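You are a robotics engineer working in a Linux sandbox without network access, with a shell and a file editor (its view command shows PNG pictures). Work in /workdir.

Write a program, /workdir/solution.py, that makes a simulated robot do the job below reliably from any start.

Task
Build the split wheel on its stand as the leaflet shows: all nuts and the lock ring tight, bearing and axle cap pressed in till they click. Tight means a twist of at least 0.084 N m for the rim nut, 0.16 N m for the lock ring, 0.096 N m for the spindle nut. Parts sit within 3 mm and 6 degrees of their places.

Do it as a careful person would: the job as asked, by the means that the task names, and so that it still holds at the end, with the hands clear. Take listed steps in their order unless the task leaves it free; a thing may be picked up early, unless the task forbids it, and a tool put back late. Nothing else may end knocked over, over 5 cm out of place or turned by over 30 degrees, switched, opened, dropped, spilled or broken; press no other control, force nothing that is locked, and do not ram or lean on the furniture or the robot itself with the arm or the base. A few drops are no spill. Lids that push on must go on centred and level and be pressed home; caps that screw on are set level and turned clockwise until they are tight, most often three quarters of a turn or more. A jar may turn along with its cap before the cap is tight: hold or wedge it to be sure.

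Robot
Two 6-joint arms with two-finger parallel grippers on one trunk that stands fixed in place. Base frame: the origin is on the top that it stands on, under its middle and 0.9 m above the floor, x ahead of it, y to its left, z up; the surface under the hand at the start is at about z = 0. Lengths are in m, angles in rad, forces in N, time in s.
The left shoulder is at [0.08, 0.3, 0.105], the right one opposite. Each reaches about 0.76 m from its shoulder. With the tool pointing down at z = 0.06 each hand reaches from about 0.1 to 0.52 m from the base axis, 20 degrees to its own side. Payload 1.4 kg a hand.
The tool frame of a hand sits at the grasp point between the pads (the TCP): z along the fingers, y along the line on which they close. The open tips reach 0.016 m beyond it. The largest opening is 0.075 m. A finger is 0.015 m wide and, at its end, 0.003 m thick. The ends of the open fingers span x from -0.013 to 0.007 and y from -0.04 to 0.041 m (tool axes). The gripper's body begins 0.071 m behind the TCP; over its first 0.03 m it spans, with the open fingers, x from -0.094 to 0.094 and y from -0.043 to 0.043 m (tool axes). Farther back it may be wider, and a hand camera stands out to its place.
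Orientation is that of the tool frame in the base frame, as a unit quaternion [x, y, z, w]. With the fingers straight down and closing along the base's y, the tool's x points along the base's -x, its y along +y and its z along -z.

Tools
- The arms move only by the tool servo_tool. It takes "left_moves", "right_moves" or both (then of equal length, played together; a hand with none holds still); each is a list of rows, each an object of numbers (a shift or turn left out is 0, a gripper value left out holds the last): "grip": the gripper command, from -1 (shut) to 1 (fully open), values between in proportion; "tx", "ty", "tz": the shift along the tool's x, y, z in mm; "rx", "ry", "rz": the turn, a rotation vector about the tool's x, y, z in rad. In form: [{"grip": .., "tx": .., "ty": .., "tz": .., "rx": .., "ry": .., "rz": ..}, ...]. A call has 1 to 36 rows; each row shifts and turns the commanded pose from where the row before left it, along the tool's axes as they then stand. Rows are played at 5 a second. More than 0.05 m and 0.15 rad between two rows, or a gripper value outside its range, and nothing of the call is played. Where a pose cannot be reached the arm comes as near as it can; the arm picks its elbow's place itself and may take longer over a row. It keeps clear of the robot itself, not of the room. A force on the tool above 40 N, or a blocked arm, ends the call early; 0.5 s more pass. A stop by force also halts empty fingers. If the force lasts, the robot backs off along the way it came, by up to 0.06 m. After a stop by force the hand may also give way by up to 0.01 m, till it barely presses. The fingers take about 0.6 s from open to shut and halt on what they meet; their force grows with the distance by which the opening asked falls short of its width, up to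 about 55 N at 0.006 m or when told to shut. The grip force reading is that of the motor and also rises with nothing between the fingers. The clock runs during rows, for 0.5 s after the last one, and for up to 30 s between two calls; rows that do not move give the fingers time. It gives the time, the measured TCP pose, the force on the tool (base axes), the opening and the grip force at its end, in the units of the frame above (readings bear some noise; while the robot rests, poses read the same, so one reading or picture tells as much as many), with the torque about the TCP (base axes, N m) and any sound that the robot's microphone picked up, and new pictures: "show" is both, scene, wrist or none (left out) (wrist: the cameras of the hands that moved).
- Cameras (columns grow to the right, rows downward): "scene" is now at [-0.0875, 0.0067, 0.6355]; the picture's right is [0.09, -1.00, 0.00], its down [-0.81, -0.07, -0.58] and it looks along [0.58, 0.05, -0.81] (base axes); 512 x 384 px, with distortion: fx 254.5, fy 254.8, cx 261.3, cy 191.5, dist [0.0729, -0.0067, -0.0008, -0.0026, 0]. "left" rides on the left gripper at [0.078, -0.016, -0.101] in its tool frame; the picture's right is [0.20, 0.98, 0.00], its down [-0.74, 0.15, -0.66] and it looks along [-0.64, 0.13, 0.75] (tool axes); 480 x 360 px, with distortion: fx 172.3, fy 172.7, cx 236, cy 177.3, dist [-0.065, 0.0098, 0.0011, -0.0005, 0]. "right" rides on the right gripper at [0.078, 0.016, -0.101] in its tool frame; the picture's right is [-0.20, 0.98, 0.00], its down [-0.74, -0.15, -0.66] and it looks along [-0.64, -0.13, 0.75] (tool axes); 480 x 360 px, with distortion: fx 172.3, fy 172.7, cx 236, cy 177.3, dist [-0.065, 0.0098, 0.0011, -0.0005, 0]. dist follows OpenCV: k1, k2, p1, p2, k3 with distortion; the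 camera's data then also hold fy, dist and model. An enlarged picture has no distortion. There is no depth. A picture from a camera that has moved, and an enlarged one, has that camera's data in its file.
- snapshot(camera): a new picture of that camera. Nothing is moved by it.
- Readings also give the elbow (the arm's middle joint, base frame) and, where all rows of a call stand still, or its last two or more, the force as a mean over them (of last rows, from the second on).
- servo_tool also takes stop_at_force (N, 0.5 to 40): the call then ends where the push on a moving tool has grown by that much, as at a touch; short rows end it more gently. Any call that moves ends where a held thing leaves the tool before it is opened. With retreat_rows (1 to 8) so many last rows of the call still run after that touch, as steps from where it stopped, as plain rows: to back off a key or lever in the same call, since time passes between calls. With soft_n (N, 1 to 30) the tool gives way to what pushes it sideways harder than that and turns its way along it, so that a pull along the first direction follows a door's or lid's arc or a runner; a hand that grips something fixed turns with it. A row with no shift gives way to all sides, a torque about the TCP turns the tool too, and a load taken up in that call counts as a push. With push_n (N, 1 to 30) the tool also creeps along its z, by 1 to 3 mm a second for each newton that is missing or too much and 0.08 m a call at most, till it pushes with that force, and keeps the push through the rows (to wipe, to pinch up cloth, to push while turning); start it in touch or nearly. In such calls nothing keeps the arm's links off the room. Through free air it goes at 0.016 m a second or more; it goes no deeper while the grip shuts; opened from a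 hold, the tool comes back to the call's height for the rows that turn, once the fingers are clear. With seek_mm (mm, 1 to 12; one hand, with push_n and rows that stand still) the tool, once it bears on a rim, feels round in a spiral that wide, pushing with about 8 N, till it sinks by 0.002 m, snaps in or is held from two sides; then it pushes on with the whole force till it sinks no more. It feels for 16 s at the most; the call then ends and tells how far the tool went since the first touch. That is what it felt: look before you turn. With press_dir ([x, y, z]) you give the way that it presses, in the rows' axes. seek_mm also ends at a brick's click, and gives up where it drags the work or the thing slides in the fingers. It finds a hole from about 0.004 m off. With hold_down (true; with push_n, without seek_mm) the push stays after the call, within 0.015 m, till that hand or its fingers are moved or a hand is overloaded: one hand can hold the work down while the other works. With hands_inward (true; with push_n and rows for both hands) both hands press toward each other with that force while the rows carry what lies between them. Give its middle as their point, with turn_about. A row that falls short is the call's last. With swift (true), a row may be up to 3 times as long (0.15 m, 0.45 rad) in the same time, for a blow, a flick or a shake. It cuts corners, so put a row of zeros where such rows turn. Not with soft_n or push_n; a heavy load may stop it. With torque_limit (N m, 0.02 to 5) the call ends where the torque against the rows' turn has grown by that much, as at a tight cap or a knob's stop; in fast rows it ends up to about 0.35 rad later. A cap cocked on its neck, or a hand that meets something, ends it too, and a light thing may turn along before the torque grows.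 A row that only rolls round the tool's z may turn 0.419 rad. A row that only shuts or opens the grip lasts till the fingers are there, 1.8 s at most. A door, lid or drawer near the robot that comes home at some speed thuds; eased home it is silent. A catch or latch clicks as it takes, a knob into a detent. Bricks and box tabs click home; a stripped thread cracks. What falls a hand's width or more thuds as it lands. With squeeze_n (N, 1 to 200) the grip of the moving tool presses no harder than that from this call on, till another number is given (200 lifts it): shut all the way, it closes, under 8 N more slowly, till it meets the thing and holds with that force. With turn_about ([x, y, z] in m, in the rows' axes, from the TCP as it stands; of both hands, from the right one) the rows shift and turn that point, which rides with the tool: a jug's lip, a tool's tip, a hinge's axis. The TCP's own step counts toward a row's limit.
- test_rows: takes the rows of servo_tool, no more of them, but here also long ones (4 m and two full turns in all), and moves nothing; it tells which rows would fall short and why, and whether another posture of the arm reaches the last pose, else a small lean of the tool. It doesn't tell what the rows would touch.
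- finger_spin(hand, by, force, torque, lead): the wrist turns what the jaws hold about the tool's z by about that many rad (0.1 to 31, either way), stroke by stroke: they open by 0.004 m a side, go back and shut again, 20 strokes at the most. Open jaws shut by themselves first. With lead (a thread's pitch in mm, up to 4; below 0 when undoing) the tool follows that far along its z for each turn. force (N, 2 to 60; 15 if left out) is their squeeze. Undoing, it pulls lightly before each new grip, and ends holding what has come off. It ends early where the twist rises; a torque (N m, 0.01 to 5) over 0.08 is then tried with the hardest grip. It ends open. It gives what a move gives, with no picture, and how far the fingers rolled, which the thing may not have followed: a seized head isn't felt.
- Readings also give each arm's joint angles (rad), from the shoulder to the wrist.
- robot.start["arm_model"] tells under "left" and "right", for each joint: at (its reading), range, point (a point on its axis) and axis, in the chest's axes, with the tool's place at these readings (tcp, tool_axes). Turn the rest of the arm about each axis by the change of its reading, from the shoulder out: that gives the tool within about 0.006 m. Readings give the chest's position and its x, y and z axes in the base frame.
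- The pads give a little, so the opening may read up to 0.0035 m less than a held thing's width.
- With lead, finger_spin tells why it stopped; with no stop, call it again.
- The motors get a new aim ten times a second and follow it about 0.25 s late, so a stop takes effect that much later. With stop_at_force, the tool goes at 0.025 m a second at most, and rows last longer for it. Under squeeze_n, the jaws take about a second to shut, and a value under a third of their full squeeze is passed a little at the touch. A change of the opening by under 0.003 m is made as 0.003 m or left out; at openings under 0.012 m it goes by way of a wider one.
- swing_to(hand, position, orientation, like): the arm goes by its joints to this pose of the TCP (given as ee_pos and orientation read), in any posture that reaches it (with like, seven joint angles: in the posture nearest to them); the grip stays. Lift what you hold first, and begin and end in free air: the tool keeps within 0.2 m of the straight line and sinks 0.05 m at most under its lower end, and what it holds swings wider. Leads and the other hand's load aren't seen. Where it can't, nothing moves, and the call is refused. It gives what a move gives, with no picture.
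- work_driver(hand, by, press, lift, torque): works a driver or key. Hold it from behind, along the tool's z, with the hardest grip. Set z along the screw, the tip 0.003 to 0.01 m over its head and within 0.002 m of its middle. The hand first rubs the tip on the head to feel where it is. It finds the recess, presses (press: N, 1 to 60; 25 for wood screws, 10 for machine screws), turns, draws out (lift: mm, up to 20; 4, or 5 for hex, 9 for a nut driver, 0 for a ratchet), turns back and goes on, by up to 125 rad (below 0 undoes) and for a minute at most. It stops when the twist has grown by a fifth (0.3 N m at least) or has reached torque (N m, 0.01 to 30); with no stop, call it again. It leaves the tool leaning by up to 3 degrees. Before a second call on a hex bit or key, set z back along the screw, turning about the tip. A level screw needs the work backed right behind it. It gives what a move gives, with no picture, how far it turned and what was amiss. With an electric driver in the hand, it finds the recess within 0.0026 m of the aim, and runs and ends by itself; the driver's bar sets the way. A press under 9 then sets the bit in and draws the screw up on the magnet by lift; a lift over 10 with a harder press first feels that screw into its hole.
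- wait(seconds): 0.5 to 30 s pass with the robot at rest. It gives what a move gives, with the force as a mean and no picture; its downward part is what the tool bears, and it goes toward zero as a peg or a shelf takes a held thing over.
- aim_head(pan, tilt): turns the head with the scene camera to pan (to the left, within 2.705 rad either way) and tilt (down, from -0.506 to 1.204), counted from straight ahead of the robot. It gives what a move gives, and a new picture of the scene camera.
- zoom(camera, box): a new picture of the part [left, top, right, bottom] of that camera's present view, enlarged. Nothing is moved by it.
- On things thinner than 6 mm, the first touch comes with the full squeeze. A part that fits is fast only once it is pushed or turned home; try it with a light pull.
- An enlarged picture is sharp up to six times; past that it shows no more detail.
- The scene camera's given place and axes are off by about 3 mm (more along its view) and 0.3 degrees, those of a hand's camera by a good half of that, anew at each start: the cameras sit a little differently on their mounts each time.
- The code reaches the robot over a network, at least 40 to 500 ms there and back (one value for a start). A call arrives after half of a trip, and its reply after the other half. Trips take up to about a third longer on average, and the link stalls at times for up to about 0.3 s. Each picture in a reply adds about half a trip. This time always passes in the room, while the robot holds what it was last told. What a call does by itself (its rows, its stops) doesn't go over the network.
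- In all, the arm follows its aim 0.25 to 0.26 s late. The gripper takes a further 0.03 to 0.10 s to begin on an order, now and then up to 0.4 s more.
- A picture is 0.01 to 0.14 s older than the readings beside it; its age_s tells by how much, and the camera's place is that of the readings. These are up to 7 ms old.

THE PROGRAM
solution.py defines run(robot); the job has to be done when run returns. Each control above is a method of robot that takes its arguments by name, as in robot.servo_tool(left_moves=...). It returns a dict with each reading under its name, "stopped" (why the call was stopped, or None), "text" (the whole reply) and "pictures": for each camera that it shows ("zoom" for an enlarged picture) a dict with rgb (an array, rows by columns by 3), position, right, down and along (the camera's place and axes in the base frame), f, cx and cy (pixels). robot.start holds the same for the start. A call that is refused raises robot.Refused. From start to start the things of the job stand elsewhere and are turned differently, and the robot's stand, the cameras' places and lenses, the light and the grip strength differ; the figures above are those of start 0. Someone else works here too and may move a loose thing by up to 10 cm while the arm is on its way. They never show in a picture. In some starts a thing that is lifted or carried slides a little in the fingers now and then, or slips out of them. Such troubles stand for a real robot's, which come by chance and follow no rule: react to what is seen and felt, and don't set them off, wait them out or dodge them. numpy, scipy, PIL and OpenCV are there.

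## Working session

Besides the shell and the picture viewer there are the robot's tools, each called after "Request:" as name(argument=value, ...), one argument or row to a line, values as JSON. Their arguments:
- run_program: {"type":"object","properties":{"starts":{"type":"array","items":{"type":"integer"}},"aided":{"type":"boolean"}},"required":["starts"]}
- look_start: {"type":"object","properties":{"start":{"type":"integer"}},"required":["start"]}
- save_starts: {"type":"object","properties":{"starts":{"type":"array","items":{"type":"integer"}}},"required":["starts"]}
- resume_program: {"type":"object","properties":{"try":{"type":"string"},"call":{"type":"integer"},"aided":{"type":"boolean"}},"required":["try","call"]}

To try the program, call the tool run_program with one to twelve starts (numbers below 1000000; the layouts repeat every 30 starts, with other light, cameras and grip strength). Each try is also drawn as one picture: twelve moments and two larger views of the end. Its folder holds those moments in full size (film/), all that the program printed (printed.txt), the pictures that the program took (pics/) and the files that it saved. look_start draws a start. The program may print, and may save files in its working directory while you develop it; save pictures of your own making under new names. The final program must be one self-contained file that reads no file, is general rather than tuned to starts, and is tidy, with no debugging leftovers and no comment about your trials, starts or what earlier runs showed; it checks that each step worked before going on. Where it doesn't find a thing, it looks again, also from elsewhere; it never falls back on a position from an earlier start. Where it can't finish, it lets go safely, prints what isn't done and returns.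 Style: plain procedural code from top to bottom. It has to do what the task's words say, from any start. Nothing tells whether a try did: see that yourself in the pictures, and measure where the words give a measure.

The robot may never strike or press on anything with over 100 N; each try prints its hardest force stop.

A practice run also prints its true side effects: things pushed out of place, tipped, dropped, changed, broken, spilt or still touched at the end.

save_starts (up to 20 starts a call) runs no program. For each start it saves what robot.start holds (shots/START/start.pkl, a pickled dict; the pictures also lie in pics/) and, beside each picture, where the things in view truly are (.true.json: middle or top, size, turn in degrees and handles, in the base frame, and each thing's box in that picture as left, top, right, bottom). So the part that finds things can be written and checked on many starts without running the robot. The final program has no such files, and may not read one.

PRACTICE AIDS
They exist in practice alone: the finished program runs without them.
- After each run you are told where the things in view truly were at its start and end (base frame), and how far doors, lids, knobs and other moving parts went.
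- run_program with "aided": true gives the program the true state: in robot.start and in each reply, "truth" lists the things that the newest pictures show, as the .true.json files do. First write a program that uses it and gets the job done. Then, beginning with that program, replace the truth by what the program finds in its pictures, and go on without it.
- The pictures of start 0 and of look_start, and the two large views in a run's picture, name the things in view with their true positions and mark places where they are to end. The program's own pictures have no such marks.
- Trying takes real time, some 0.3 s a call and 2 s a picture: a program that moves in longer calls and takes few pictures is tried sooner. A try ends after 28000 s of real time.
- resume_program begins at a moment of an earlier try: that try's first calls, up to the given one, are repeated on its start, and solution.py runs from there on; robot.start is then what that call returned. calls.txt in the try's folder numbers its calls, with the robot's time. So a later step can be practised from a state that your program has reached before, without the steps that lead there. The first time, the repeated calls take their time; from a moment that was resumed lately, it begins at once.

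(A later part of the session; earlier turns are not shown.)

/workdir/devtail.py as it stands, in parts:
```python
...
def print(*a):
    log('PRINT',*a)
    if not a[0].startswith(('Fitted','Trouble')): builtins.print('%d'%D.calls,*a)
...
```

```bash
cd /workdir; cat src/g_plan.py
```

```text
# ---------------------------------------------------------------- choosing grasps

YAW_STEP = 15 * DEG
YAWS = np.arange(24) * YAW_STEP
DRAWN_BACK = pose(-40 * MM * UP)


def grasp_pose(kind, yaw, pitch, side=1):
    """The tool's pose in the part's frame."""
    T = pointing_down((0, 0, 0), 0, pitch)
    T[:3, 3] = (-carried(T, PINCH[None])[0, 0], side * GRASPS[kind].get("aside", 0) * MM,
                GRASPS[kind]["tips"] * MM - carried(T, finger_ends(0))[:, 2].min())
    return about_z(yaw) @ T


def opening_for(kind, spare):
    return min((GRASPS[kind]["across"] + spare) * MM, OPENING)


def hover_height(part):
    return 22 * MM + max(height_of(part.kind) - GRASPS[part.kind]["tips"] * MM - 8 * MM, 0)


def grasps_on(world, part, pitch, side):
    """For each of the yaws: the tool's pose on the part, whether the part can be held so, and whether the
    fingertips have to feel for the floor. A part that has fallen over is taken across its middle."""
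    kind, frame, axis = part.kind, part.pose, part.pose[:3, 2]
    every = 4 if period_of(kind) == 60 * DEG else 1
    if lean(part.pose) > 30 * DEG:
        frame = pose(middle_of(kind, part.pose) - (GRASPS[kind]["tips"] + 4) * MM * UP, np.arctan2(axis[1], axis[0]) * UP)
        every = 12 if lean(part.pose) < 150 * DEG else 1
    poses = frame @ np.array([grasp_pose(kind, yaw, pitch, side) for yaw in YAWS])
    ends = carried(poses, np.vstack([finger_ends(opening_for(kind, spare)) for spare in (2, 8, 14)]))
    short = np.maximum(floor_under(world, ends) - ends[..., 2], 0).max(1)
    poses[:, 2, 3] += short
    feels = short > 0.2 * MM
    return poses, (np.arange(24) % every == 0) & (short < 3.2 * MM) & ~(feels & (abs(pitch) > 11 * DEG)), feels


def pose_costs(world, arm, poses, rise, width, ignore, allowed=True):
    """What it costs to come down by rise to each of the tool poses; infinite where that can't be done."""
    costs = np.where(allowed, np.zeros(len(poses)), np.inf)
    for height in (0, 4 * MM, rise / 2, rise):
        open_to = np.isfinite(costs)
        if not open_to.any():
            break
        q, room = joints_for(arm, raised(poses[open_to], height))
        gap, reached = np.full(len(q), -1.0), room > (-0.08 if height else -0.04)
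        if reached.any():
            gap[reached] = clearance(world, arm, q[reached], width, ignore)
        cost = np.exp(-room.clip(-0.1) / 0.06) + 0.05 * q[:, 5] ** 2 + (height > 0) * 6 * np.exp(-gap.clip(0) / 0.0025)
        costs[open_to] += np.where(gap > (2 * MM if height else -0.5 * MM), cost, np.inf)
    return costs


def view_costs(world, arm, poses, rise, width, ignore):
    """What it costs that things stand between the camera and the fingertips' goal, on the way down by rise."""
    spots, gaps = carried(poses, (TIP - 4 * MM) * UP[None]), []
    for height in (0, rise):
        eyes = carried(raised(poses, height), arm.mount[None, :3, 3])
        line = spots + np.linspace(0, 1, 30)[:, None] * (eyes - spots)
        between_fingers = length((line - spots)[..., :2]) < width / 2 + 5 * MM
        gaps.append(part_distance(standing(world, ignore), np.where(between_fingers[..., None], eyes, line)))
    return 10 * np.clip((5 * MM - np.min(gaps, 0)) / (6 * MM), 0, 1)


def nearest_arm(world, point):
    return min(world.arms, key=lambda arm: length(arm.points[0] - point))


def change_cost(world, arm):
    return (arm is not world.arm) + (not arm.calibrated)


def ways_to_take(world, part, pitches):
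    """Yields for each pitch, arm and side that will do: the grasps of all yaws in the part's frame, and their costs."""
    for pitch in np.array(pitches) * DEG:
        for side in (1, -1) if "aside" in GRASPS[part.kind] else (1,):
            poses, allowed, feels = grasps_on(world, part, pitch, side)
            for arm in world.arms:
                descent = (world, arm, poses, hover_height(part), opening_for(part.kind, 14), [part])
                costs = pose_costs(*descent, allowed)
                if np.isfinite(costs).any():
                    yield Thing(arm=arm, pitch=pitch, grasps=inverse(part.pose) @ poses, feels=feels,
                                costs=costs + view_costs(*descent) + change_cost(world, arm))


def better_plan(best, way, costs):
    k = np.argmin(costs)
    if costs[k] >= (best.cost if best else np.inf):
        return best
    return Thing(cost=costs[k], arm=way.arm, grasp=way.grasps[k], feels=way.feels[k])


def over_sweep(costs, steps):
    """The worst of the costs met in turning clockwise from each yaw by so many steps."""
    return np.max([np.roll(costs, k) for k in range(steps + 1)], 0)


def place_costs(world, arm, part, place, grasp, spare=0.0):
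    """For each of the yaws, what it costs to set the part on its place with this grasp, and to start its thread."""
    height = max(place.drop, place.rest) + spare
    poses = np.array([raised(place.pose, height) @ about_z(yaw) @ grasp for yaw in YAWS])
    descent = (world, arm, poses, place.rise - height, opening_for(part.kind, 7), [part])
    return over_sweep(pose_costs(*descent) + view_costs(*descent), round(place.first_turn / YAW_STEP))


def plan_carry(world, part, place):
    """The best arm and grasp to bring a part that stands upright to its place; or None."""
    best, turns = None, np.arange(0, 24, round(place.period / YAW_STEP))
    for way in ways_to_take(world, part, (0, 10, 16, 22, 28, 35, 42)):
        if 4 * way.pitch + way.costs.min() < (best.cost if best else np.inf):
            k = np.argmin(way.costs)
            put = np.roll(place_costs(world, way.arm, part, place, way.grasps[k]), k)
            best = better_plan(best, way, way.costs + 4 * way.pitch + put[(np.arange(24)[:, None] + turns) % 24].min(1))
    return best


def plan_goal(world, arm, place):
    """The pose on its place that is best for the part as it is now held."""
    costs = place_costs(world, arm, arm.held, place, inverse(arm.grip), 2.5 * MM)[::round(place.period / YAW_STEP)]
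    if not np.isfinite(costs).any():
        raise Setback("its place can't be reached with this grip")
    return place.pose @ about_z(np.argmin(costs) * place.period)


def plan_lift(world, part):
    """The best arm and grasp to lift a part, however it lies, so that it can be stood up; or None."""
    best = None
    for way in ways_to_take(world, part, (0, 10, -10, 20, -20, 28, -28, 35, -35, 42)):
        down = -way.grasps[:, 2, 2]
        slant = np.arccos(np.clip(down if "sided" in SHAPES[part.kind] else np.abs(down), -1, 1))
        best = better_plan(best, way, way.costs + 25 * slant)
    return best


def free_spots(world, arm):
    """Some places on the board with room for the held part and the fingers, and what each costs.

    They should be in easy reach of this arm and of the arm that is nearest to the wheel.
    """
    kind = arm.held.kind
    reach = np.maximum(BOARD_SIZE[:2] / 2 - radius_of(kind) - 20 * MM, MM)
    spots = carried(world.board.pose, grid_of(*[np.arange(-r, r, 0.006) for r in reach]) + BOARD_SIZE[2] / 2 * UP)
    from_hub = length((spots - world.hub.pose[:3, 3])[:, :2])
    room = [length((spots - part.pose[:3, 3])[:, :2]) - radius_of(part.kind) for part in standing(world)]
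    room = np.min(room + [from_hub - radius_of("tyre") - 10 * MM], 0) - radius_of(kind)
    costs, best = 6 * from_hub - 200 * np.minimum(room, 25 * MM), []
    for user in (arm, nearest_arm(world, world.hub.pose[:3, 3])):
        costs += 30 * np.maximum(length((spots - user.points[0])[:, :2]) - 0.42, 0)
    for k in np.argsort(costs):
        if len(best) < 6 and room[k] > MM and all(length(spots[k] - spots[other]) > 0.04 for other in best):
            best.append(k)
    if not best:
        raise Setback("there is no room to put it down")
    return spots[best], costs[best]


def plan_rest(world, arm):
    """The pose in which to let the held part go on a free spot, as nearly upright as the arm allows."""
    kind = arm.held.kind
    if "sided" not in SHAPES[kind] and arm.grip[2, 2] > 0:
        arm.grip = arm.anchor = flipped(kind, arm.grip)
    grasp, (spots, spot_costs) = inverse(arm.grip), free_spots(world, arm)
    for tilt in np.arange(0, 125, 5) * DEG:
        T = pose(turn=tilt * unit(np.cross(grasp[:3, 2], -UP)))
        lowest = np.vstack([carried(T, surface_points(kind)), carried(T @ grasp, finger_ends(arm.width))])[:, 2].min()
        rests = np.array([pose(spot + (0.3 * MM - lowest) * UP, yaw * UP) @ T for spot in spots for yaw in YAWS])
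        costs = pose_costs(world, arm, rests @ grasp, 25 * MM, opening_for(kind, 7), []) + spot_costs.repeat(len(YAWS))
        for rest in rests[np.argsort(costs)[:np.isfinite(costs).sum()]][:12:3]:
            if find_route(world, arm, raised(rest, 25 * MM) @ grasp, arm.width) is not None:
                return rest
    raise Setback("there is no room to put it down")


def way_out(world, part, way):
    """How far to push the part along a level way for more room, and how hemmed in it is then, as a share of now."""
    body, others = carried(part.pose, surface_points(part.kind)), standing(world, [part])
    shifts = np.arange(0, 0.11, 0.005)[:, None] * way
    spots = body.mean(0) + shifts
    gaps = [length((spots - other.pose[:3, 3])[:, :2]) - radius_of(other.kind) for other in others]
    gaps += [box_distance(world.leaflet, spots) - 15 * MM]
    crowding = np.exp((radius_of(part.kind) - np.array(gaps)) / (15 * MM)).sum(0) + 7 * length(shifts)
    touch, floors = part_distance(others, body + shifts[:, None]), floor_under(world, spots + 8 * MM * way - UP)
    blocked = np.cumsum((touch < min(touch[0], 2 * MM) - 0.3 * MM) | (floors != floors[0])) > 0
    k = np.argmin(np.where(blocked, np.inf, crowding))
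    return shifts[k], crowding[k] / crowding[0]


def plan_nudge(world, part):
    """The arm, the tool's pose and the shift with which shut fingers, leaned as needed, push a part; or None."""
    body, best = carried(part.pose, surface_points(part.kind)), None
    middle, top = np.r_[body.mean(0)[:2], body[:, 2].min()], np.r_[body.mean(0)[:2], body[:, 2].max()]
    leans = np.array([(roll, tilt, 0) for roll in range(-60, 61, 12) for tilt in range(-45, 46, 15)]) * DEG
    turns = np.array([pose(turn=turn) @ pointing_down((0, 0, 0), k * np.pi / 2, 0) for k in (1, 2, 3) for turn in leans])
    turns[:, :3, 3] = -carried(turns, PINCH[None])[:, 0]
    turns[:, 2, 3] += 2 * MM - carried(turns, hand_points(0))[..., 2].min(1)
    for yaw in YAWS:
        way = about_z(yaw)[:3, 0]
        shift, crowding = way_out(world, part, way)
        behind = (((middle - body) @ way).max() + 11 * MM) * way
        starts = pose(middle - behind, yaw * UP) @ turns
        ends = pose(shift + 4 * MM * way) @ starts
        for arm in world.arms if crowding < 0.8 else []:
            costs = 10 * crowding + np.tile(np.abs(leans) @ [2, 4, 0], 3) + change_cost(world, arm)
            for poses in (starts, ends, (starts + ends) / 2, starts @ DRAWN_BACK, ends @ DRAWN_BACK):
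                open_to = costs < (best.cost if best else np.inf)
                if open_to.any():
                    q, room = joints_for(arm, poses[open_to])
                    free = (room > 0.03) & (clearance(world, arm, q, 0, [part]) > 1.5 * MM)
                    costs[open_to] += np.where(free, np.exp(-room.clip(0) / 0.06), np.inf)
            eyes = carried(starts @ DRAWN_BACK, arm.mount[None, :3, 3])
            sight = top + np.linspace(0.05, 1, 30)[:, None] * (eyes - top)
            costs += 10 * (part_distance(standing(world, [part]), sight) < 0)
            k = np.argmin(costs)
            if costs[k] < (best.cost if best else np.inf):
                best = Thing(cost=costs[k], arm=arm, start=starts[k], shift=(ends - starts)[k, :3, 3])
    return best


def stroke_pose(place, height, yaw, pitch):
    """The tool's pose for turning a nut that is so high over its seat, with the fingertips clear of the seat."""
    return pose(place.pose[:3, 3] + max(height, 0.7 * MM) * UP) @ grasp_pose(place.kind, yaw, pitch)


def plan_strokes(world, nut, place):
    """The arm, the pitch and the yaws between which the nut is best turned, with one step to spare at each end."""
    best = None
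    for pitch in np.array([0, 8, 16, 24]) * DEG:
        poses = np.array([stroke_pose(place, 1.5 * MM, yaw, pitch) for yaw in YAWS])
        for arm in world.arms:
            costs = pose_costs(world, arm, poses, place.rise, opening_for(nut.kind, 12), [nut])
            for steps in (12, 8, 4):
                total = over_sweep(costs, steps + 2) + 10 * pitch + 100 / steps + 5 * change_cost(world, arm)
                if total.min() < (best.cost if best else np.inf):
                    first = YAWS[np.argmin(total)] - YAW_STEP
                    best = Thing(cost=total.min(), arm=arm, pitch=pitch, first=first, last=first - steps * YAW_STEP)
    if best is None:
        raise Setback("there is no room to turn it")
    return best


def plan_press(world, part, place):
    """The arm, and its tool's pose about the middle of the part's top, for pressing on it with the two fingertips."""
    best, least = None, np.inf
    for pitch in np.array([2, 6, 10, 15, 20, 26]) * DEG:
        T = pointing_down((0, 0, 0), 0, pitch)
        ends = carried(T, finger_ends(0))
        T[:3, 3] = -ends[np.argmin(ends[:, 2])] * [min(pitch / (6 * DEG), 1), 0, 1]
        poses = np.array([about_z(yaw) @ T for yaw in YAWS])
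        for arm in world.arms:
            costs = pose_costs(world, arm, pose(top_of(part, place)) @ poses, 12 * MM, place.press,
                               [part] + [world.hub] * (place.press == 0))
            costs += 6 * pitch + 15 * length((place.pose[:3, 3] - arm.points[1])[:2]) + change_cost(world, arm) / 2
            if costs.min() < least:
                best, least = (arm, poses[np.argmin(costs)]), costs.min()
    if best is None:
        raise Setback("there is no room to press it")
    return best


def top_of(part, place):
    return np.r_[place.pose[:2, 3], part.pose[2, 3] + height_of(part.kind)]


def height_over(T, place):
    return T[2, 3] - place.pose[2, 3]
```

```bash
cd /workdir; cat src/h_work.py src/i_fasten.py
```

```text
# ---------------------------------------------------------------- getting ready and searching

def look_from_afar(world, arm, point, turn=0.0):
    """Looks about a point from a safe distance, with the wrist rolled by about that much. Returns the view."""
    sight = unit(TIP * UP - arm.mount[:3, 3])
    ways = np.array([(yaw, pitch * DEG, distance) for yaw in YAWS for pitch in (0, 12, 24) for distance in (0.11, 0.15)])
    poses = np.array([pointing_down(point, yaw, pitch) @ pose(-TIP * UP - distance * sight) for yaw, pitch, distance in ways])
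    q, room = joints_for(arm, poses)
    usable = (room > 0.08) & (clearance(world, arm, q, arm.width) > 29 * MM)
    if not usable.any():
        raise Setback("there is no place to look from")
    costs = np.abs(q[:, 5] - turn) + ways @ [0, 0.5, 5]
    travel(world, arm, poses[np.argmin(np.where(usable, costs, np.inf))])
    view = look(world, arm, about=box_about(pose(point - 20 * MM * UP), 85 * MM, 30 * MM))
    view.gain = arm.gain = colour_gain(world, view, arm.gain)
    return view


def call_up(world, arm):
    """Makes this arm the one at work: parks the other, and calibrates this one if that is still to do."""
    for other in world.arms:
        if other is not arm:
            park(world, other)
    world.arm, turns, good_looks = arm, [0.5, -0.5, 0, 1.1, -1.1], 0
    while not arm.calibrated:
        if not turns:
            raise Setback(f"the {arm.name} hand can't find its bearings")
        arm.mount_known = arm.mount_known or calibrate_mount(world, arm)
        good_looks += look_from_afar(world, arm, world.hub.pose[:3, 3] + 50 * MM * UP, turns.pop(0)).placed
        arm.calibrated = good_looks >= 2


def approach(world, arm, target, work, opening):
    """Takes an empty hand to a pose near its work, with a look from afar first where the arm is not well known."""
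    call_up(world, arm)
    q = joints_for(arm, target)[0][0]
    if np.trace(tool_doubt(arm, q)[:3, :3]) > (4.5 * MM) ** 2:
        look_from_afar(world, arm, work[:3, 3], q[5])
    travel(world, arm, target, opening)


def search_views(world, part):
    """Yields views in which a lost part may show: from where the hand is, from the head, then from all round.

    Where an earlier search for it ended in a mistake, the outlooks that it did not come to are taken first.
    """
    last = world.hub.pose[:3, 3] if part.pose is None else part.pose[:3, 3]
    if part.pose is not None and part.searched[-1:] != ["hand"] and not world.arm.parked:
        part.searched.append("hand")
        under = np.r_[last[:2], floor_under(world, last[None])]
        yield look(world, world.arm, about=box_about(pose(under), radius_of(part.kind) + 45 * MM, 20 * MM))
    round_the_wheel = [(0, 0, 0.05), (0.08, 0.08, 0), (0.08, -0.08, 0), (-0.09, 0, 0)]
    along_the_board = [(0, y, 0) for y in (0.16, -0.16, 0.3, -0.3)]
    points = sorted(world.hub.pose[:3, 3] + (round_the_wheel + along_the_board), key=lambda point: length(point - last))
    outlooks = ["head"] + [(*point, turn) for point in points for turn in (1.3, -1.3)]
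    for outlook in sorted(outlooks, key=part.searched.count):
        part.searched.append(outlook)
        if outlook == "head":
            yield scene_view(world, 0)
        else:
            call_up(world, nearest_arm(world, outlook[:3]))
            yield look_from_afar(world, world.arm, np.array(outlook[:3]), outlook[3])


def locate(world, part, place):
    """Looks for a lost part, also on its place, on its way down to it and on its pegs. Returns whether it was found."""
    nests = [raised(place.pose, height) for height in [place.rest, *place.gates]]
    nests += [raised(p.pose, shoulder_for(part.kind)) for p in world.parts if p.kind == SHAPES[part.kind].get("peg")]
    return any(find_part(world, view, part, nests) for view in search_views(world, part))


def see(world, arm, part, doubt, least=100):
    """Looks at a part, which counts as lost if it does not show."""
    if not look(world, arm, part, doubt, least=least).seen:
        part.state, part.misses = "lost", part.misses + [part.pose]
        raise Setback("it is not where it was")


def is_at(arm, T, tolerance):
    """Whether the tool is at the pose, within so many mm along its axes."""
    miss = difference(T, tool_pose(arm))
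    return (np.abs(miss[:3] @ T[:3, :3]) < np.array(tolerance) * MM).all() and length(miss[3:]) < 4 * DEG


def home_in(world, arm, part, doubt, target, tolerance):
    """Moves the empty hand till a look at the part shows it at the pose target()."""
    for attempt in range(4):
        if part.state == "loose":
            see(world, arm, part, doubt)
        else:
            look(world, arm, part, doubt)
        if is_at(arm, target(), tolerance) or attempt == 3:
            return
        trim(arm)
        move(world, arm, target(), run_up=(tool_pose(arm) - target())[2, 3] < 8 * MM)


# ---------------------------------------------------------------- picking and placing

def take(world, part, plan):
    """Picks the part up as planned."""
    arm, kind, planned, hover = plan.arm, part.kind, part.pose, hover_height(part)
    above, askew = raised(planned @ plan.grasp, hover), is_askew(planned)
    approach(world, arm, above, planned, opening_for(kind, 14))
    see(world, arm, part, doubt_of(part, 3, 0.3 + askew, 3 * askew, 6), least=160)
    if length((part.pose - planned)[:3, 3]) > 8 * MM:
        raise Setback("it has been moved")
    trim(arm)
    move(world, arm, part.pose @ plan.grasp)
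    home_in(world, arm, part, doubt_of(part, 0.7, 0.2, askew, 2), lambda: part.pose @ plan.grasp, (2, 2.5, 1.5))
    if plan.feels:
        follow(world, arm, eased(arm.aim, raised(arm.aim, -3 * MM), 2 * MM))
    play(world, arm, [arm.aim], 0, squeeze_n=GRASPS[kind].get("squeeze", 200))
    if not -4 * MM < arm.width - GRASPS[kind]["across"] * MM < 2.5 * MM:
        part.state = "lost"
        raise Setback("the fingers did not get hold of it")
    grip = inverse(plan.grasp)
    arm.grip = arm.anchor = nudged(grip, difference(inverse(tool_pose(arm)) @ part.pose, grip) * [1, 0, 1, 0, 1, 0])
    arm.held, part.state, part.misses, part.searched = part, "held", [], []
    move(world, arm, raised(tool_pose(arm), hover + 5 * MM), 6 * MM)
    trim(arm)
    height = held_pose(arm)[2, 3] - tool_pose(arm)[2, 3]
    look(world, arm)
    if plan.feels:
        correct_height(arm, tool_pose(arm)[2, 3] + height)


def let_go(world, arm, state, T):
    """Opens the fingers, so that the part comes to lie at the pose, and lifts them clear of it."""
    part, opening = arm.held, max(opening_for(arm.held.kind, 7), arm.width + 7 * MM)
    arm.held, arm.lead, part.state, part.pose = None, np.zeros(6), state, T
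    part.doubt = doubt_of(part, 0.35, 0.3, 0.2, 1)
    move(world, arm, tool_pose(arm), opening=opening)
    if arm.width < opening - 3 * MM:
        play(world, arm, [arm.aim], opening)
    withdraw(world, arm)


def set_down(world, arm):
    """Stands the held part on a free spot of the board."""
    rest = plan_rest(world, arm)
    travel(world, arm, raised(rest, 25 * MM) @ inverse(arm.grip))
    for height in (8 * MM, -1.5 * MM):
        look(world, arm, least=160)
        trim(arm)
        move(world, arm, raised(rest, height) @ inverse(arm.grip), 4 * MM)
    let_go(world, arm, "loose", pose(np.r_[held_pose(arm)[:2, 3], BOARD_SIZE[2]], heading(rest) * UP))


def nudge(world, part, plan):
    """Pushes a part that the fingers can't get round into the open. It then has to be found again."""
    arm, planned, scrape = plan.arm, part.pose, 2.5 * MM * (height_of(part.kind) < 6 * MM)

    def start():
        return pose((part.pose - planned)[:3, 3] - scrape * UP) @ plan.start

    approach(world, arm, start() @ DRAWN_BACK, planned, 0)
    home_in(world, arm, part, doubt_of(part, 2, 0.3, 0, 6), lambda: start() @ DRAWN_BACK, (2, 2, 2))
    trim(arm)
    try:
        move(world, arm, start(), 5 * MM)
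        move(world, arm, pose(plan.shift) @ start(), 5 * MM)
    finally:
        part.pose, part.state, part.searched = pose(plan.shift) @ part.pose, "lost", []
        move(world, arm, tool_pose(arm) @ DRAWN_BACK)


def held_target(arm, place, height):
    """Where the held part is to be, this high over its place, with the tool turned as little as can be."""
    turn = wrapped(heading(held_pose(arm)) - heading(place.pose))
    return raised(place.pose, height) @ about_z(turn - wrapped(turn, place.period) * (place.period > YAW_STEP))


def miss_at(world, arm, place, height):
    """Looks at the held part over its place, and returns the step that would bring it to that height there."""
    look(world, arm, about=box_about(raised(place.pose, height - 15 * MM), max(radius_of(place.kind), 20 * MM), 15 * MM))
    return difference(held_target(arm, place, height), held_pose(arm))


def line_up(world, arm, place, height, tolerance):
    """Brings the held part over its place in free air, looking till it is there."""
    for attempt in range(5):
        miss, allowed = miss_at(world, arm, place, height), tolerance * (1 + attempt / 4)
        trim(arm)
        if attempt == 4 or (length(miss[:2]) < allowed and abs(miss[2]) < 2.5 * MM and length(miss[3:]) < 40 * allowed):
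            return
        move(world, arm, held_target(arm, place, height) @ inverse(arm.grip), run_up=miss[2] > -8 * MM)


def feel_round(world, arm, shift, radius):
    """Shifts the command and leads it round in a spiral, twisting the held part to and fro."""
    aims = []
    for k in range(1, 21):
        size, angle = radius * min(k / 10, 1, (20 - k) / 2), k * np.pi / 4
        step = shift * min(k / 3, 1) + size * np.r_[np.cos(angle), np.sin(angle), 0, 0, 0, 15 * np.sin(angle / 2)]
        aims.append(nudged(arm.aim @ arm.grip, step) @ inverse(arm.grip))
    follow(world, arm, aims)


def has_sunk(arm, miss, slack):
    """Whether the held part, which misses its aim by this step, is on the axis and within the slack of its height.

    Its distance from the camera is taken from where the line of sight passes that axis.
    """
    sight = sight_to_load(arm)
    left = miss[:3] - sight * (miss[:2] @ sight[:2]) / (sight[:2] @ sight[:2] + 0.15)
    return -left[2] < slack and length(left[:2]) < 2.5 * MM


def sink_to(world, arm, place, height, slack, radii):
    """Lowers the held part to a height, feeling for the way where it catches. Returns whether it came near enough."""
    move(world, arm, held_target(arm, place, height) @ inverse(arm.grip), 5 * MM)
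    for radius in radii:
        miss = miss_at(world, arm, place, height)
        if has_sunk(arm, miss, slack):
            return True
        feel_round(world, arm, np.r_[miss[:2], np.clip(-miss[2] - 4.5 * MM, -1.5 * MM, 3 * MM), miss[3:]], radius * MM)
    return has_sunk(arm, miss_at(world, arm, place, height), slack)


def thread_on(world, arm, place, gate):
    """Takes the held part down through a tight entry."""
    for attempt in range(4):
        line_up(world, arm, place, gate + 3.5 * MM, 0.8 * MM)
        if sink_to(world, arm, place, gate - 7 * MM, 3.7 * MM, [4 + attempt]):
            return
        correct_height(arm, place.pose[2, 3] + gate)
        move(world, arm, held_target(arm, place, gate + 9 * MM) @ inverse(arm.grip))
    raise Setback("it does not go on")


def deliver(world, arm, place):
    """Carries the held part to the wheel and lets it go on its place; a nut is first given a short turn."""
    place.clicks = world.clicks
    travel(world, arm, raised(plan_goal(world, arm, place), place.rise) @ inverse(arm.grip))
    if place.rise > place.gates[0] + 10 * MM:
        line_up(world, arm, place, place.rise, 2 * MM)
    for gate in place.gates:
        thread_on(world, arm, place, gate)
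    height, slack = (place.drop, 4 * MM) if place.drop else (place.rest - 2.5 * MM, 5 * MM)
    if place.gates[-1] - height > 9.5 * MM and not sink_to(world, arm, place, height, slack, [2.5, 4]):
        raise Setback("it does not go down to its place")
    if place.first_turn:
        start = raised(tool_pose(arm), -1.5 * MM)
        swing(world, arm, start, place, -place.first_turn, 0.14, torque_limit=place.twist)
    let_go(world, arm, "placed", held_target(arm, place, place.rest))


def sits(part, place):
    """Whether the part lies on its place, though it may still have to be screwed or pressed home."""
    off = (part.pose - place.pose)[:3, 3]
    return length(off[:2]) < 2.5 * MM and -2.5 * MM < off[2] < place.rest + 2.5 * MM and lean(part.pose) < 5 * DEG


# ---------------------------------------------------------------- screwing and pressing

def swing(world, arm, start, place, angle, pace, opening=None, **options):
    """Turns the tool from a true pose about the place's axis, following the thread if the fingers are shut.

    With an opening, the fingers first get time to go there. Returns why that ended early, or None.
    """
    angles = np.linspace(0, angle, int(abs(angle) / pace) + 2)[1:]
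    if opening is not None:
        angles = np.r_[np.zeros(2 if opening else 4), angles]
    sink = place.pitch / (2 * np.pi) * (not opening)
    targets = turned_about(place.pose[:3, 3], angles[:, None] * UP, angles[:, None] * sink * UP) @ start
    q, room = joints_for(arm, np.array([nudged(T, -arm.play) for T in targets]))
    for k in np.flatnonzero(room < 0.015):
        q[k] = joints_to(arm, targets[k])
    return play(world, arm, aims_for(arm, q), opening, swift=pace > 0.145, **options)


def turn_left(T, strokes):
    """How far the tool still has to turn from this pose to the stroke's end."""
    return wrapped(heading(T) - strokes.last - np.pi / 2) + np.pi / 2


def tighten(world, arm, place, strokes):
    """Turns the nut on in small steps with the hardest grip, for as long as it resists. Returns whether it is tight."""
    start, step = tool_pose(arm), 5 * DEG
    for angle in np.arange(0, turn_left(start, strokes) + YAW_STEP - step / 2, step):
        if arm.twist >= place.twist or (angle > step and arm.twist < place.twist / 3):
            break
        swing(world, arm, turned_about(place.pose[:3, 3], [-angle * UP])[0] @ start, place, -step, 0.06, squeeze_n=200)
    return arm.twist >= place.twist


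def turn_stroke(world, arm, place, strokes, start, near):
    """Shuts the fingers on the nut and turns it through a stroke. Returns whether it got tight.

    Near its seat it is first tried with a short turn, and then turned slowly. A light grip on the flats
    slips before it can strip a thread.
    """
    if near:
        swing(world, arm, start, place, -7 * DEG, 0.07, 0, squeeze_n=200)
        if arm.twist > place.twist / 3 and tighten(world, arm, place, strokes):
            return True
        start = tool_pose(arm)
    stop = swing(world, arm, start, place, -turn_left(start, strokes), 0.14 if near else 0.35, None if near else 0,
                 torque_limit=place.twist / 2, squeeze_n=30 if period_of(place.kind) == 60 * DEG else 200)
    return bool(stop or arm.twist > place.twist / 2) and tighten(world, arm, place, strokes)


def screw_down(world, nut, place):
    """Turns a nut home stroke by stroke, till it is tight on its seat."""
    strokes, opening, period = plan_strokes(world, nut, place), opening_for(nut.kind, 12), period_of(nut.kind)
    arm, doubt, tight = strokes.arm, spread(0.15, 1.5, 0.3, 8), False

    def put_on_thread(turn):
        height = nut.pose[2, 3] + turn * place.pitch / (2 * np.pi)
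        nut.pose = pose(np.r_[place.pose[:2, 3], height], (heading(nut.pose) + turn) * UP)

    def first_pose():
        yaw = strokes.first + wrapped(heading(nut.pose) - strokes.first + period / 4, period) - period / 4
        return stroke_pose(place, height_over(nut.pose, place), yaw, strokes.pitch)

    def is_near():
        return height_over(nut.pose, place) < place.pitch / 2 + 1.3 * MM

    put_on_thread(0)
    approach(world, arm, raised(first_pose(), place.rise - place.rest + 3 * MM), place.pose, opening)
    for stroke in range(32):
        if stroke % 4 == 0 or is_near() or not is_at(arm, first_pose(), (2, 2.5, 1.3)):
            home_in(world, arm, nut, doubt, first_pose, (2, 2.5, 1.3))
        before = turn_left(tool_pose(arm), strokes)
        tight = turn_stroke(world, arm, place, strokes, first_pose(), is_near())
        if arm.width < (GRASPS[nut.kind]["across"] - 4) * MM:
            raise Setback("the fingers lost their hold on it")
        left = turn_left(tool_pose(arm), strokes)
        put_on_thread(left - before)
        if tight:
            break
        start = stroke_pose(place, height_over(nut.pose, place), strokes.last + left, strokes.pitch)
        swing(world, arm, start, place, turn_left(first_pose(), strokes) - left, 0.42, opening)
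        trim(arm)
    move(world, arm, tool_pose(arm), opening=opening)
    trim(arm)
    withdraw(world, arm)
    look(world, arm, nut, doubt)
    if not tight or height_over(nut.pose, place) > 2.5 * MM:
        raise Setback("it binds before it is home" if tight else "it does not get tight")


def press_home(world, part, place):
    """Presses on the part with the fingertips, harder and harder, till it clicks.

    The joints are soft: each is commanded as far beyond its place as its share of a straight push takes.
    """
    if world.clicks > place.clicks:
        return
    (arm, offset), doubt = plan_press(world, part, place), spread(0.3, 1, 0.5)
    over_spindle = max((place.pose[2, 3] + place.rise) - top_of(part, place)[2], 8 * MM)

    def above(height):
        return pose(top_of(part, place) + height * UP) @ offset

    approach(world, arm, above(over_spindle), place.pose, place.press)
    if over_spindle > 10 * MM:
        home_in(world, arm, part, doubt, lambda: above(over_spindle), (1.5, 1.5, 2))
    home_in(world, arm, part, doubt, lambda: above(4 * MM), (0.9, 0.9, 2))
    trim(arm)
    move(world, arm, above(-1.5 * MM), 2 * MM)
    q, level = joints_to(arm, above(-1.5 * MM)), tool_pose(arm)[2, 3]
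    chain, tool = links(arm, q)
    per_newton = -joint_effects(arm, chain, tool @ pose(TIP * UP))[0, :, 2] / STIFFNESS
    for force in range(6, 70, 6):
        stop = play(world, arm, aims_for(arm, q + np.outer(np.linspace(force - 4, force, 3), per_newton)))
        if stop or world.clicks > place.clicks or tool_pose(arm)[2, 3] < level - 12 * MM:
            break
    if not stop:
        follow(world, arm, aims_for(arm, q + np.outer(np.arange(force - 4, -6, -4), per_newton)))
    withdraw(world, arm)
    trim(arm)
    look(world, arm, part, doubt)
    if world.clicks == place.clicks and height_over(part.pose, place) > 0.4 * place.rest:
        raise Setback("it did not click")
```

```bash
cd /workdir; cat src/j_main.py; echo ------; cat devtail.py
```

```text
# ---------------------------------------------------------------- the job

def places_on(hub):
    """The leaflet's steps as places in the base frame; the studs are taken crosswise."""
    places = []
    for step in STEPS:
        mm = {key: step.get(key, 0) * MM for key in ("seat", "rest", "drop", "pitch", "press")}
        top = (73.3 if step.get("studs") else 127) * MM
        for x, y in [STUDS[k] for k in (0, 2, 1, 3)] if step.get("studs") else [(0, 0)]:
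            places.append(Thing(
                kind=step["kind"], pose=hub @ pose((x * MM, y * MM, mm["seat"])), rise=top + 6 * MM - mm["seat"],
                gates=[gate * MM - mm["seat"] for gate in step["gates"]], twist=step.get("twist"),
                period=period_of(step["kind"]) if step["kind"] == "outer rim" else YAW_STEP,
                first_turn=60 * DEG * ("pitch" in step), pressed="press" in step, clicks=0, tries=0, **mm))
    return places


def back_off(world, arm):
    """Gets the hand clear after a setback, opening it first unless it holds a part."""
    try:
        if not arm.held:
            play(world, arm, [arm.aim], min(max(arm.width + 8 * MM, 25 * MM), OPENING))
        withdraw(world, arm)
        trim(arm)
    except Setback as setback:
        print(f"The {arm.name} hand could not back off: {setback}.")


def shift(world, part):
    """Lifts a part, however it lies, and stands it on a free spot.

    One that is hemmed in is pushed into the open instead, or else freed of a neighbour.
    """
    def gap(other):
        return length((other.pose - part.pose)[:2, 3]) - radius_of(other.kind) - radius_of(part.kind)

    neighbours = [other for other in standing(world, [part]) if other.state == "loose" and gap(other) < 40 * MM]
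    for chosen in [part] + sorted(neighbours, key=gap):
        if plan := plan_lift(world, chosen):
            take(world, chosen, plan)
            set_down(world, plan.arm)
            return
        if chosen is part and (plan := plan_nudge(world, part)):
            nudge(world, part, plan)
            return
    part.state, part.misses = "lost", part.misses + [part.pose]
    raise Setback("it can't be reached")


def fit_step(world, part, place):
    """Does the next thing that brings the part nearer to being fitted. Returns whether it now is."""
    if part.state == "loose" and sits(part, place):
        part.state = "placed"
    elif part.state == "loose":
        plan = plan_carry(world, part, place) if lean(part.pose) < 30 * DEG else None
        if plan:
            take(world, part, plan)
        else:
            shift(world, part)
        place.tries = 0
    elif part.state == "held" and place.tries < 2:
        place.tries += 1
        deliver(world, world.arm, place)
    elif part.state == "held":
        set_down(world, world.arm)
    else:
        if world.arm.parked:
            look_from_afar(world, world.arm, place.pose[:3, 3])
        see(world, world.arm, part, doubt_of(part, 0.5, 3, 1, 3))
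        if not sits(part, place):
            part.state = "loose"
            raise Setback("it has not gone down to its place")
        if place.pitch:
            screw_down(world, part, place)
        if place.pressed:
            press_home(world, part, place)
        return True
    return False


def clear_step(world, part, place):
    """Does the next thing that gets the part out of the tyre's way. Returns whether it now is."""
    if part.state == "held":
        set_down(world, world.arm)
    elif in_the_way(world, part):
        shift(world, part)
    else:
        return True
    return False


def in_the_way(world, part):
    """Whether the part would be out of the fingers' reach under the tyre's bulge."""
    return length((part.pose - world.hub.pose)[:2, 3]) - radius_of(part.kind) < radius_of("tyre") + 8 * MM


def persist(world, step, part, place):
    """Repeats a step till it is finished, recovering from setbacks and looking for the part when it is lost."""
    troubles = []
    for attempt in range(40):
        try:
            if world.arm.held and world.arm.held is not part:
                set_down(world, world.arm)
            if part.state == "lost" and not locate(world, part, place):
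                break
            if step(world, part, place):
                return
        except Setback as setback:
            print(f"Trouble with the {part.kind}: {setback}.")
            back_off(world, world.arm)
            troubles.append(str(setback))
            if troubles.count(str(setback)) > 7:
                break
    raise Setback(f"the {part.kind} " + ("is nowhere to be seen" if part.state == "lost" else "could not be fitted"))


def put_away(world):
    """Puts down whatever is still held and takes the hands clear."""
    for arm in sorted(world.arms, key=lambda arm: arm.parked):
        for attempt in range(3):
            try:
                if arm.held:
                    set_down(world, arm)
                park(world, arm)
            except Setback as setback:
                print(f"Trouble with the {arm.name} hand: {setback}.")
                back_off(world, arm)


def run(robot):
    todo = places_on(np.eye(4))
    kinds = ["hub"] + sorted((place.kind for place in todo), key=list(SHAPES).index)
    world = Thing(robot=robot, arms=[make_arm(robot.start, name) for name in ("left", "right")],
                  parts=[Thing(kind=kind, pose=None, state="lost", misses=[], searched=[]) for kind in kinds],
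                  boxes=[], scene_error=np.eye(4), scene_gain=1.0, clicks=0)
    world.hub, world.arm = world.parts[0], world.arms[0]
    try:
        survey(world)
        todo = places_on(world.hub.pose)
        call_up(world, nearest_arm(world, world.hub.pose[:3, 3]))
        for part in [part for part in world.parts if part.state == "loose" and in_the_way(world, part)]:
            persist(world, clear_step, part, next(place for place in todo if place.kind == part.kind))
        while todo:
            todo[0].clicks = world.clicks
            spares = [part for part in world.parts if part.kind == todo[0].kind and part.state != "placed"]
            persist(world, fit_step, min(spares, key=lambda part: part.state == "lost"), todo[0])
            print(f"Fitted: {todo.pop(0).kind}.")
    except Setback as setback:
        print(f"Stopped, since {setback}. Not done: {', '.join(place.kind for place in todo)}.")
    put_away(world)
------


# ================================================================ dev only
import pickle, time, traceback, builtins
np.set_printoptions(precision=2, suppress=True, linewidth=250, formatter={'float':lambda v:'%.2f'%v if abs(v)<0.995 else '%.1f'%v})
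STARTS={254.5:0,219.5:1,217.9:2,213.0:3,194.9:4,206.7:5,206.9:6,235.1:7,207.9:8,193.5:9,185.2:10,240.7:11,200.6:12,196.0:13,199.0:14,206.4:15,207.2:16,198.5:17,216.7:18,244.1:19}
D=Thing(calls=0,time=0.0,file=None,truth=None,depth=0,pictures=[],world=None)
def mmdeg(x): return np.r_[x[:3]*1000,np.degrees(x[3:])]
def log(*a):
    if D.file is None: D.file=open('log.txt','a')
    builtins.print('%4d %6.1f'%(D.calls,D.time)+' '*D.depth,*a,file=D.file,flush=True)
def print(*a):
    log('PRINT',*a)
    if not a[0].startswith(('Fitted','Trouble')): builtins.print('%d'%D.calls,*a)
class Spy:
    def __init__(s,robot): s._r=robot; s.start=robot.start; s.Refused=robot.Refused
    def __getattr__(s,name):
        f=getattr(s._r,name)
        def call(**k):
            try: r=f(**k)
            except s.Refused as e: log('REFUSED',name,e);raise
            D.calls+=1;D.time=r.get('time',D.time)
            if name in('zoom','snapshot'):
                D.picture=list(r['pictures'].values())[0];D.pictures=D.pictures[-9:]+[D.picture];D.truth=r.get('truth');return r
            hand='right' if 'right_moves' in k else 'left';rows=k.get(hand+'_moves',[])
            extra=[l for l in r['text'].split('\n') if not l.startswith(('left_','right_','time','chest','head','left joints','right joints')) and l.strip()]
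            log('>',hand[0] if rows else name,len(rows),{a:b for a,b in k.items() if not a.endswith('moves')} or '','F',np.array(r[hand+'_wrist_force']),'Tq',np.array(r[hand+'_torque']),'w %.1f'%(r[hand+'_grip_width']*1000),'gf',r[hand+'_gripper_force'],'z %.1f'%(1000*r[hand+'_ee_pos'][2]),'q5,7',np.array(r[hand+'_joint angles'])[[4,6]],r['stopped'] or '',' | '.join(extra)[:300])
            return r
        return call
def frozen(world):
    r=world.robot;world.robot=None;lens=[a.lens for a in world.arms]
    for a in world.arms: a.lens=None
    b=pickle.dumps(world);world.robot=r
    for a,l in zip(world.arms,lens): a.lens=l
    return b
def short(x):
    if isinstance(x,Thing): return getattr(x,'kind',None) or getattr(x,'name',None) or ('plan %s cost %.1f'%(x.arm.name,x.cost)+' pitch %.0f'%(lean(x.grasp@pose(turn=(0,np.pi,0)))/DEG)+' feels'*bool(x.feels) if hasattr(x,'grasp') else 'strokes %s %s'%(x.arm.name,np.degrees([x.pitch,x.first,x.last])) if hasattr(x,'first') else 'nudge %s %s lean %.0f by %s'%(x.arm.name,short(x.start),180-lean(x.start)/DEG,x.shift*1000) if hasattr(x,'shift') else '')
    if isinstance(x,np.ndarray): return '%s yaw %.0f'%(x[:3,3]*1000,heading(x)/DEG) if x.shape==(4,4) else str(mmdeg(x)) if x.shape==(6,) else str(x*1000) if x.shape==(3,) else ''
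    if isinstance(x,tuple): return ' '.join(map(short,x))
    if isinstance(x,float): return '%.4g'%x
    return '' if callable(x) or isinstance(x,list) else str(x)
def traced(name,after=None,enter=True):
    f=globals()[name]
    def g(*a,**k):
        text=' '.join(filter(None,map(short,a)))+(' %s'%k if k else '');t=time.process_time()
        if enter: log(name.upper(),text)
        D.depth+=1
        try: r=f(*a,**k)
        finally: D.depth-=1
        t=time.process_time()-t
        if after or not enter: log('='+name,'' if enter else text,'->',short(r),after(*a) if after else '','%.1fs'%t if t>1 and not enter else '')
        return r
    globals()[name]=g
def truth_of(kind,near=None):
    T=D.truth
    if not T: return ''
    things=T['things'] if isinstance(T,dict) and 'things' in T else T
    found=[t for t in things if kind in t['name']]
    if near is not None: found=sorted(found,key=lambda t:length(np.array(t['centre'])-near[:3,3]))[:1]
    return 'TRUTH '+' '.join('%s t%s y%s'%(np.array(t['centre'])*1000,t.get('tilt'),t.get('yaw')) for t in found)
def lagging(world,arm,target,*a): return 'miss %s lag %s'%(mmdeg(difference(target,tool_pose(arm))),mmdeg(difference(arm.aim,arm.reading))[:3])
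def held_off(world,arm,place,*a): return 'off %s %s'%(mmdeg(difference(held_pose(arm),held_target(arm,place,0))),truth_of(place.kind,held_pose(arm)))
def part_off(world,part,place): return 'off %s %s'%(mmdeg(difference(part.pose,place.pose)),truth_of(part.kind,part.pose))
for n in('move','travel'): traced(n,lagging,False)
for n in('line_up','sink_to'): traced(n,held_off)
for n in('screw_down','press_home'): traced(n,part_off)
for n in('take','let_go','set_down','deliver','feel_round','tighten','turn_stroke','back_off','shift','locate','call_up','park','look_from_afar','home_in','withdraw'): traced(n)
for n in('plan_carry','plan_lift','plan_goal','plan_rest','plan_strokes','plan_press','calibrate_mount','find_board'): traced(n,None,False)
traced('swing',lambda w,arm,*a:'yaw %.1f lag %s'%(heading(tool_pose(arm))/DEG,mmdeg(difference(arm.aim,arm.reading))),False)
_match_view,_follow_grip,_look,_find_part,_scene_view=match_view,follow_grip,look,find_part,scene_view
def match_view(world,arm,view,part,doubt,slack):
    f=_match_view(world,arm,view,part,doubt,slack);D.fits=list(f.fits)
    D.note+=' m=%.2f n=%d dtool %s'%(f.match,f.count,mmdeg(difference(f.tool.pose,tool_pose(arm))))
    if part: g=f.fits[-1];D.note+=' | %s m=%.2f n=%d d %s %s'%(g.kind,g.match,g.count,mmdeg(difference(g.pose,part.pose)),truth_of(g.kind,g.pose))
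    D.drawn=[(project(view,carried(g.pose,g.points)),(255,0,255)) for g in f.fits];return f
def follow_grip(world,arm,view):
    before=held_pose(arm);g=_follow_grip(world,arm,view)
    D.note+=' | held m=%.2f n=%d d %s%s'%(g.match,g.count,mmdeg(difference(g.pose,before)),' MOVED'*g.moved)
    D.drawn.append((project(view,carried(g.pose,g.points)),(0,255,0)));return g
def save_picture(view,name,text):
    im=view.rgb.clip(0,255).astype(np.uint8)
    for uv,c in D.drawn:
        uv=np.rint(uv).astype(int).clip(0,np.array(im.shape[1::-1])-1);im[uv[:,1],uv[:,0]]=c
    cv2.putText(im,text,(3,14),0,0.45,(255,255,0),1);cv2.imwrite(name,im[...,::-1],[1,90])
def look(world,arm,part=None,doubt=None,about=None,least=100):
    state=frozen(world);D.note='';view=_look(world,arm,part,doubt,about,least)
    pickle.dump((state,arm.name,D.picture,[k for k,p in enumerate(world.parts) if p is part],doubt),open('v%04d.pkl'%D.calls,'wb'))
    log('look'+D.note,'' if view.placed else 'UNPLACED','UNSEEN' if part and not view.seen else '');save_picture(view,'v%04d.jpg'%D.calls,str(D.calls));return view
def scene_view(world,pan):
    view=_scene_view(world,pan);pickle.dump((frozen(world),D.pictures),open('s%04d.pkl'%D.calls,'wb'));D.drawn=[];save_picture(view,'s%04d.jpg'%D.calls,'');return view
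def find_part(world,view,part,nests=()):
    t=time.process_time();ok=_find_part(world,view,part,nests)
    log('find',part.kind,ok and '%s lean %.0f %s'%(short(part.pose),lean(part.pose)/DEG,truth_of(part.kind,part.pose)),'%.1fs'%(time.process_time()-t));return ok
_play,_press=play,press_home
def press_home(world,part,place):
    D.pressing=place
    try: _press(world,part,place)
    finally: D.pressing=None
def play(world,arm,aims,opening=None,**k):
    r=_play(world,arm,aims,opening,**k)
    if getattr(D,'pressing',None): log('  tip',(carried(tool_pose(arm),TIP*UP[None])[0]-D.pressing.pose[:3,3])*1000,'lean %.1f'%(180-lean(tool_pose(arm))/DEG),'lag',mmdeg(difference(arm.aim,arm.reading)),'q',np.degrees(arm.q))
    return r
_has_sunk=has_sunk
def has_sunk(arm,miss,slack):
    r=_has_sunk(arm,miss,slack);log('sunk?',r,mmdeg(miss));return r
_correct_height=correct_height
def correct_height(arm,height):
    log('correct_height %.1f'%((height-held_pose(arm)[2,3])*1000));_correct_height(arm,height)
_persist=persist
def persist(world,step,part,place):
    log('CHECKPOINT',part.kind);open('cp%04d.pkl'%D.calls,'wb').write(frozen(world));D.world=world
    _persist(world,step,part,place)
    log('RESULT',part.kind,mmdeg(difference(part.pose,place.pose)),truth_of(part.kind,part.pose))
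_run=run
def run(robot):
    D.start=STARTS.get(round(robot.start['pictures']['scene']['f'],1),-1)
    if 'prepare' in globals(): prepare(D.start)
    try: _run(Spy(robot))
    except Exception:
        log('CRASH',traceback.format_exc());builtins.print(traceback.format_exc()[-120:])
    builtins.print('end',D.calls,D.time)
```

```bash
cd /workdir; cp -r src src_v6; cat ed.py; echo; awk 'length>120 {print FILENAME":"FNR": "length": "$0}' src/*.py; echo; python3 -m pyflakes --version 2>&1 | head -1; cat src/*.py > /tmp/all.py; python3 - <<'E'
import ast,re,collections
s=open('/tmp/all.py').read();t=ast.parse(s)
names=collections.Counter(n.id for n in ast.walk(t) if isinstance(n,ast.Name) and isinstance(n.ctx,ast.Load))
for n in t.body:
    if isinstance(n,ast.FunctionDef) and not names[n.name]: print('unused function',n.name)
    if isinstance(n,ast.Assign):
        for x in n.targets:
            if isinstance(x,ast.Name) and not names[x.id]: print('unused const',x.id)
for f in ast.walk(t):
    if isinstance(f,ast.FunctionDef):
        loads={n.id for n in ast.walk(f) if isinstance(n,ast.Name) and isinstance(n.ctx,ast.Load)}
        stores={n.id for n in ast.walk(f) if isinstance(n,ast.Name) and isinstance(n.ctx,ast.Store)}|{a.arg for a in f.args.args}
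        u=stores-loads-{'_'}
        if u: print(f.name,'unused',u)
attrs_l={n.attr for n in ast.walk(t) if isinstance(n,ast.Attribute) and isinstance(n.ctx,ast.Load)}
attrs_s={n.attr for n in ast.walk(t) if isinstance(n,ast.Attribute) and isinstance(n.ctx,ast.Store)}
kw={k.arg for n in ast.walk(t) if isinstance(n,ast.Call) and getattr(n.func,'id','')=='Thing' for k in n.keywords}
print('attrs never read',(attrs_s|kw)-attrs_l)
top=[n.name for n in t.body if isinstance(n,ast.FunctionDef)]
for f in ast.walk(t):
    if isinstance(f,ast.FunctionDef):
        sh=({n.id for n in ast.walk(f) if isinstance(n,ast.Name) and isinstance(n.ctx,ast.Store)}|{a.arg for a in f.args.args})&set(top)
        if sh: print(f.name,'shadows',sh)
print(len(top),'functions')
E
```

```text
def sub(path,old,new,count=1):
    s=open(path).read()
    assert s.count(old)>=1,(path,old)
    assert count!=1 or s.count(old)==1,(path,old,s.count(old))
    open(path,'w').write(s.replace(old,new))
A,B,C,D,E,F,G,H,I,J=['/workdir/src/'+n for n in 'a_head.py b_vision.py c_arm.py d_look.py e_move.py f_survey.py g_plan.py h_work.py i_fasten.py j_main.py'.split()]

src/a_head.py:271: 122:         ("stud", part.pose @ pose(np.array([x, y, 50.4]) * MM)) for part in parts if part.kind == "hub" for x, y in STUDS]
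src/b_vision.py:68: 123:         view.edges = np.concatenate([edge_maps(view.tones[:, max(left - 12, 0):left + 492])[..., min(left, 12):][..., :480]
src/d_look.py:37: 121:     ways = np.array([np.r_[shift, 0, 0, 0] for shift in shifts] + [np.r_[np.cross(turn, lever), turn] for turn in turns])
src/f_survey.py:32: 121:     view = overview([ask(world, "zoom", camera="scene", box=box)["pictures"]["zoom"] for box in boxes], lens["position"])
src/f_survey.py:83: 126:     sides = [line_points(np.array([0, y, 0.01]), np.array([0, y, 0.09])) for y in (-LEAFLET_SIZE[1] / 2, LEAFLET_SIZE[1] / 2)]
src/f_survey.py:150: 123:         scores = np.sqrt(scores) * np.concatenate([edge_support(maps, *edge_pixels(view, some[:, None] + points, tangents))
src/g_plan.py:32: 122:         frame = pose(middle_of(kind, part.pose) - (GRASPS[kind]["tips"] + 4) * MM * UP, np.arctan2(axis[1], axis[0]) * UP)
src/g_plan.py:197: 121:     turns = np.array([pose(turn=turn) @ pointing_down((0, 0, 0), k * np.pi / 2, 0) for k in (1, 2, 3) for turn in leans])
src/h_work.py:8: 121:     ways = np.array([(yaw, pitch * DEG, distance) for yaw in YAWS for pitch in (0, 12, 24) for distance in (0.11, 0.15)])
src/h_work.py:9: 126:     poses = np.array([pointing_down(point, yaw, pitch) @ pose(-TIP * UP - distance * sight) for yaw, pitch, distance in ways])
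src/h_work.py:178: 121:     look(world, arm, about=box_about(raised(place.pose, height - 15 * MM), max(radius_of(place.kind), 20 * MM), 15 * MM))

python3.13: No module named pyflakes
unused function run
clear_step unused {'place'}
persist unused {'attempt'}
put_away unused {'attempt'}
attrs never read {None, 'force'}
pixel_motion shadows {'shift'}
grip_doubt shadows {'shift'}
plan_nudge shadows {'shift'}
feel_round shadows {'shift'}
192 functions
```

```bash
cd /workdir; ls runs/016_start38 | grep -v '^v0\|^cp0\|^s0'
```

```text
calls.txt
film
film.png
log.txt
pics
printed.txt
solution.py
```

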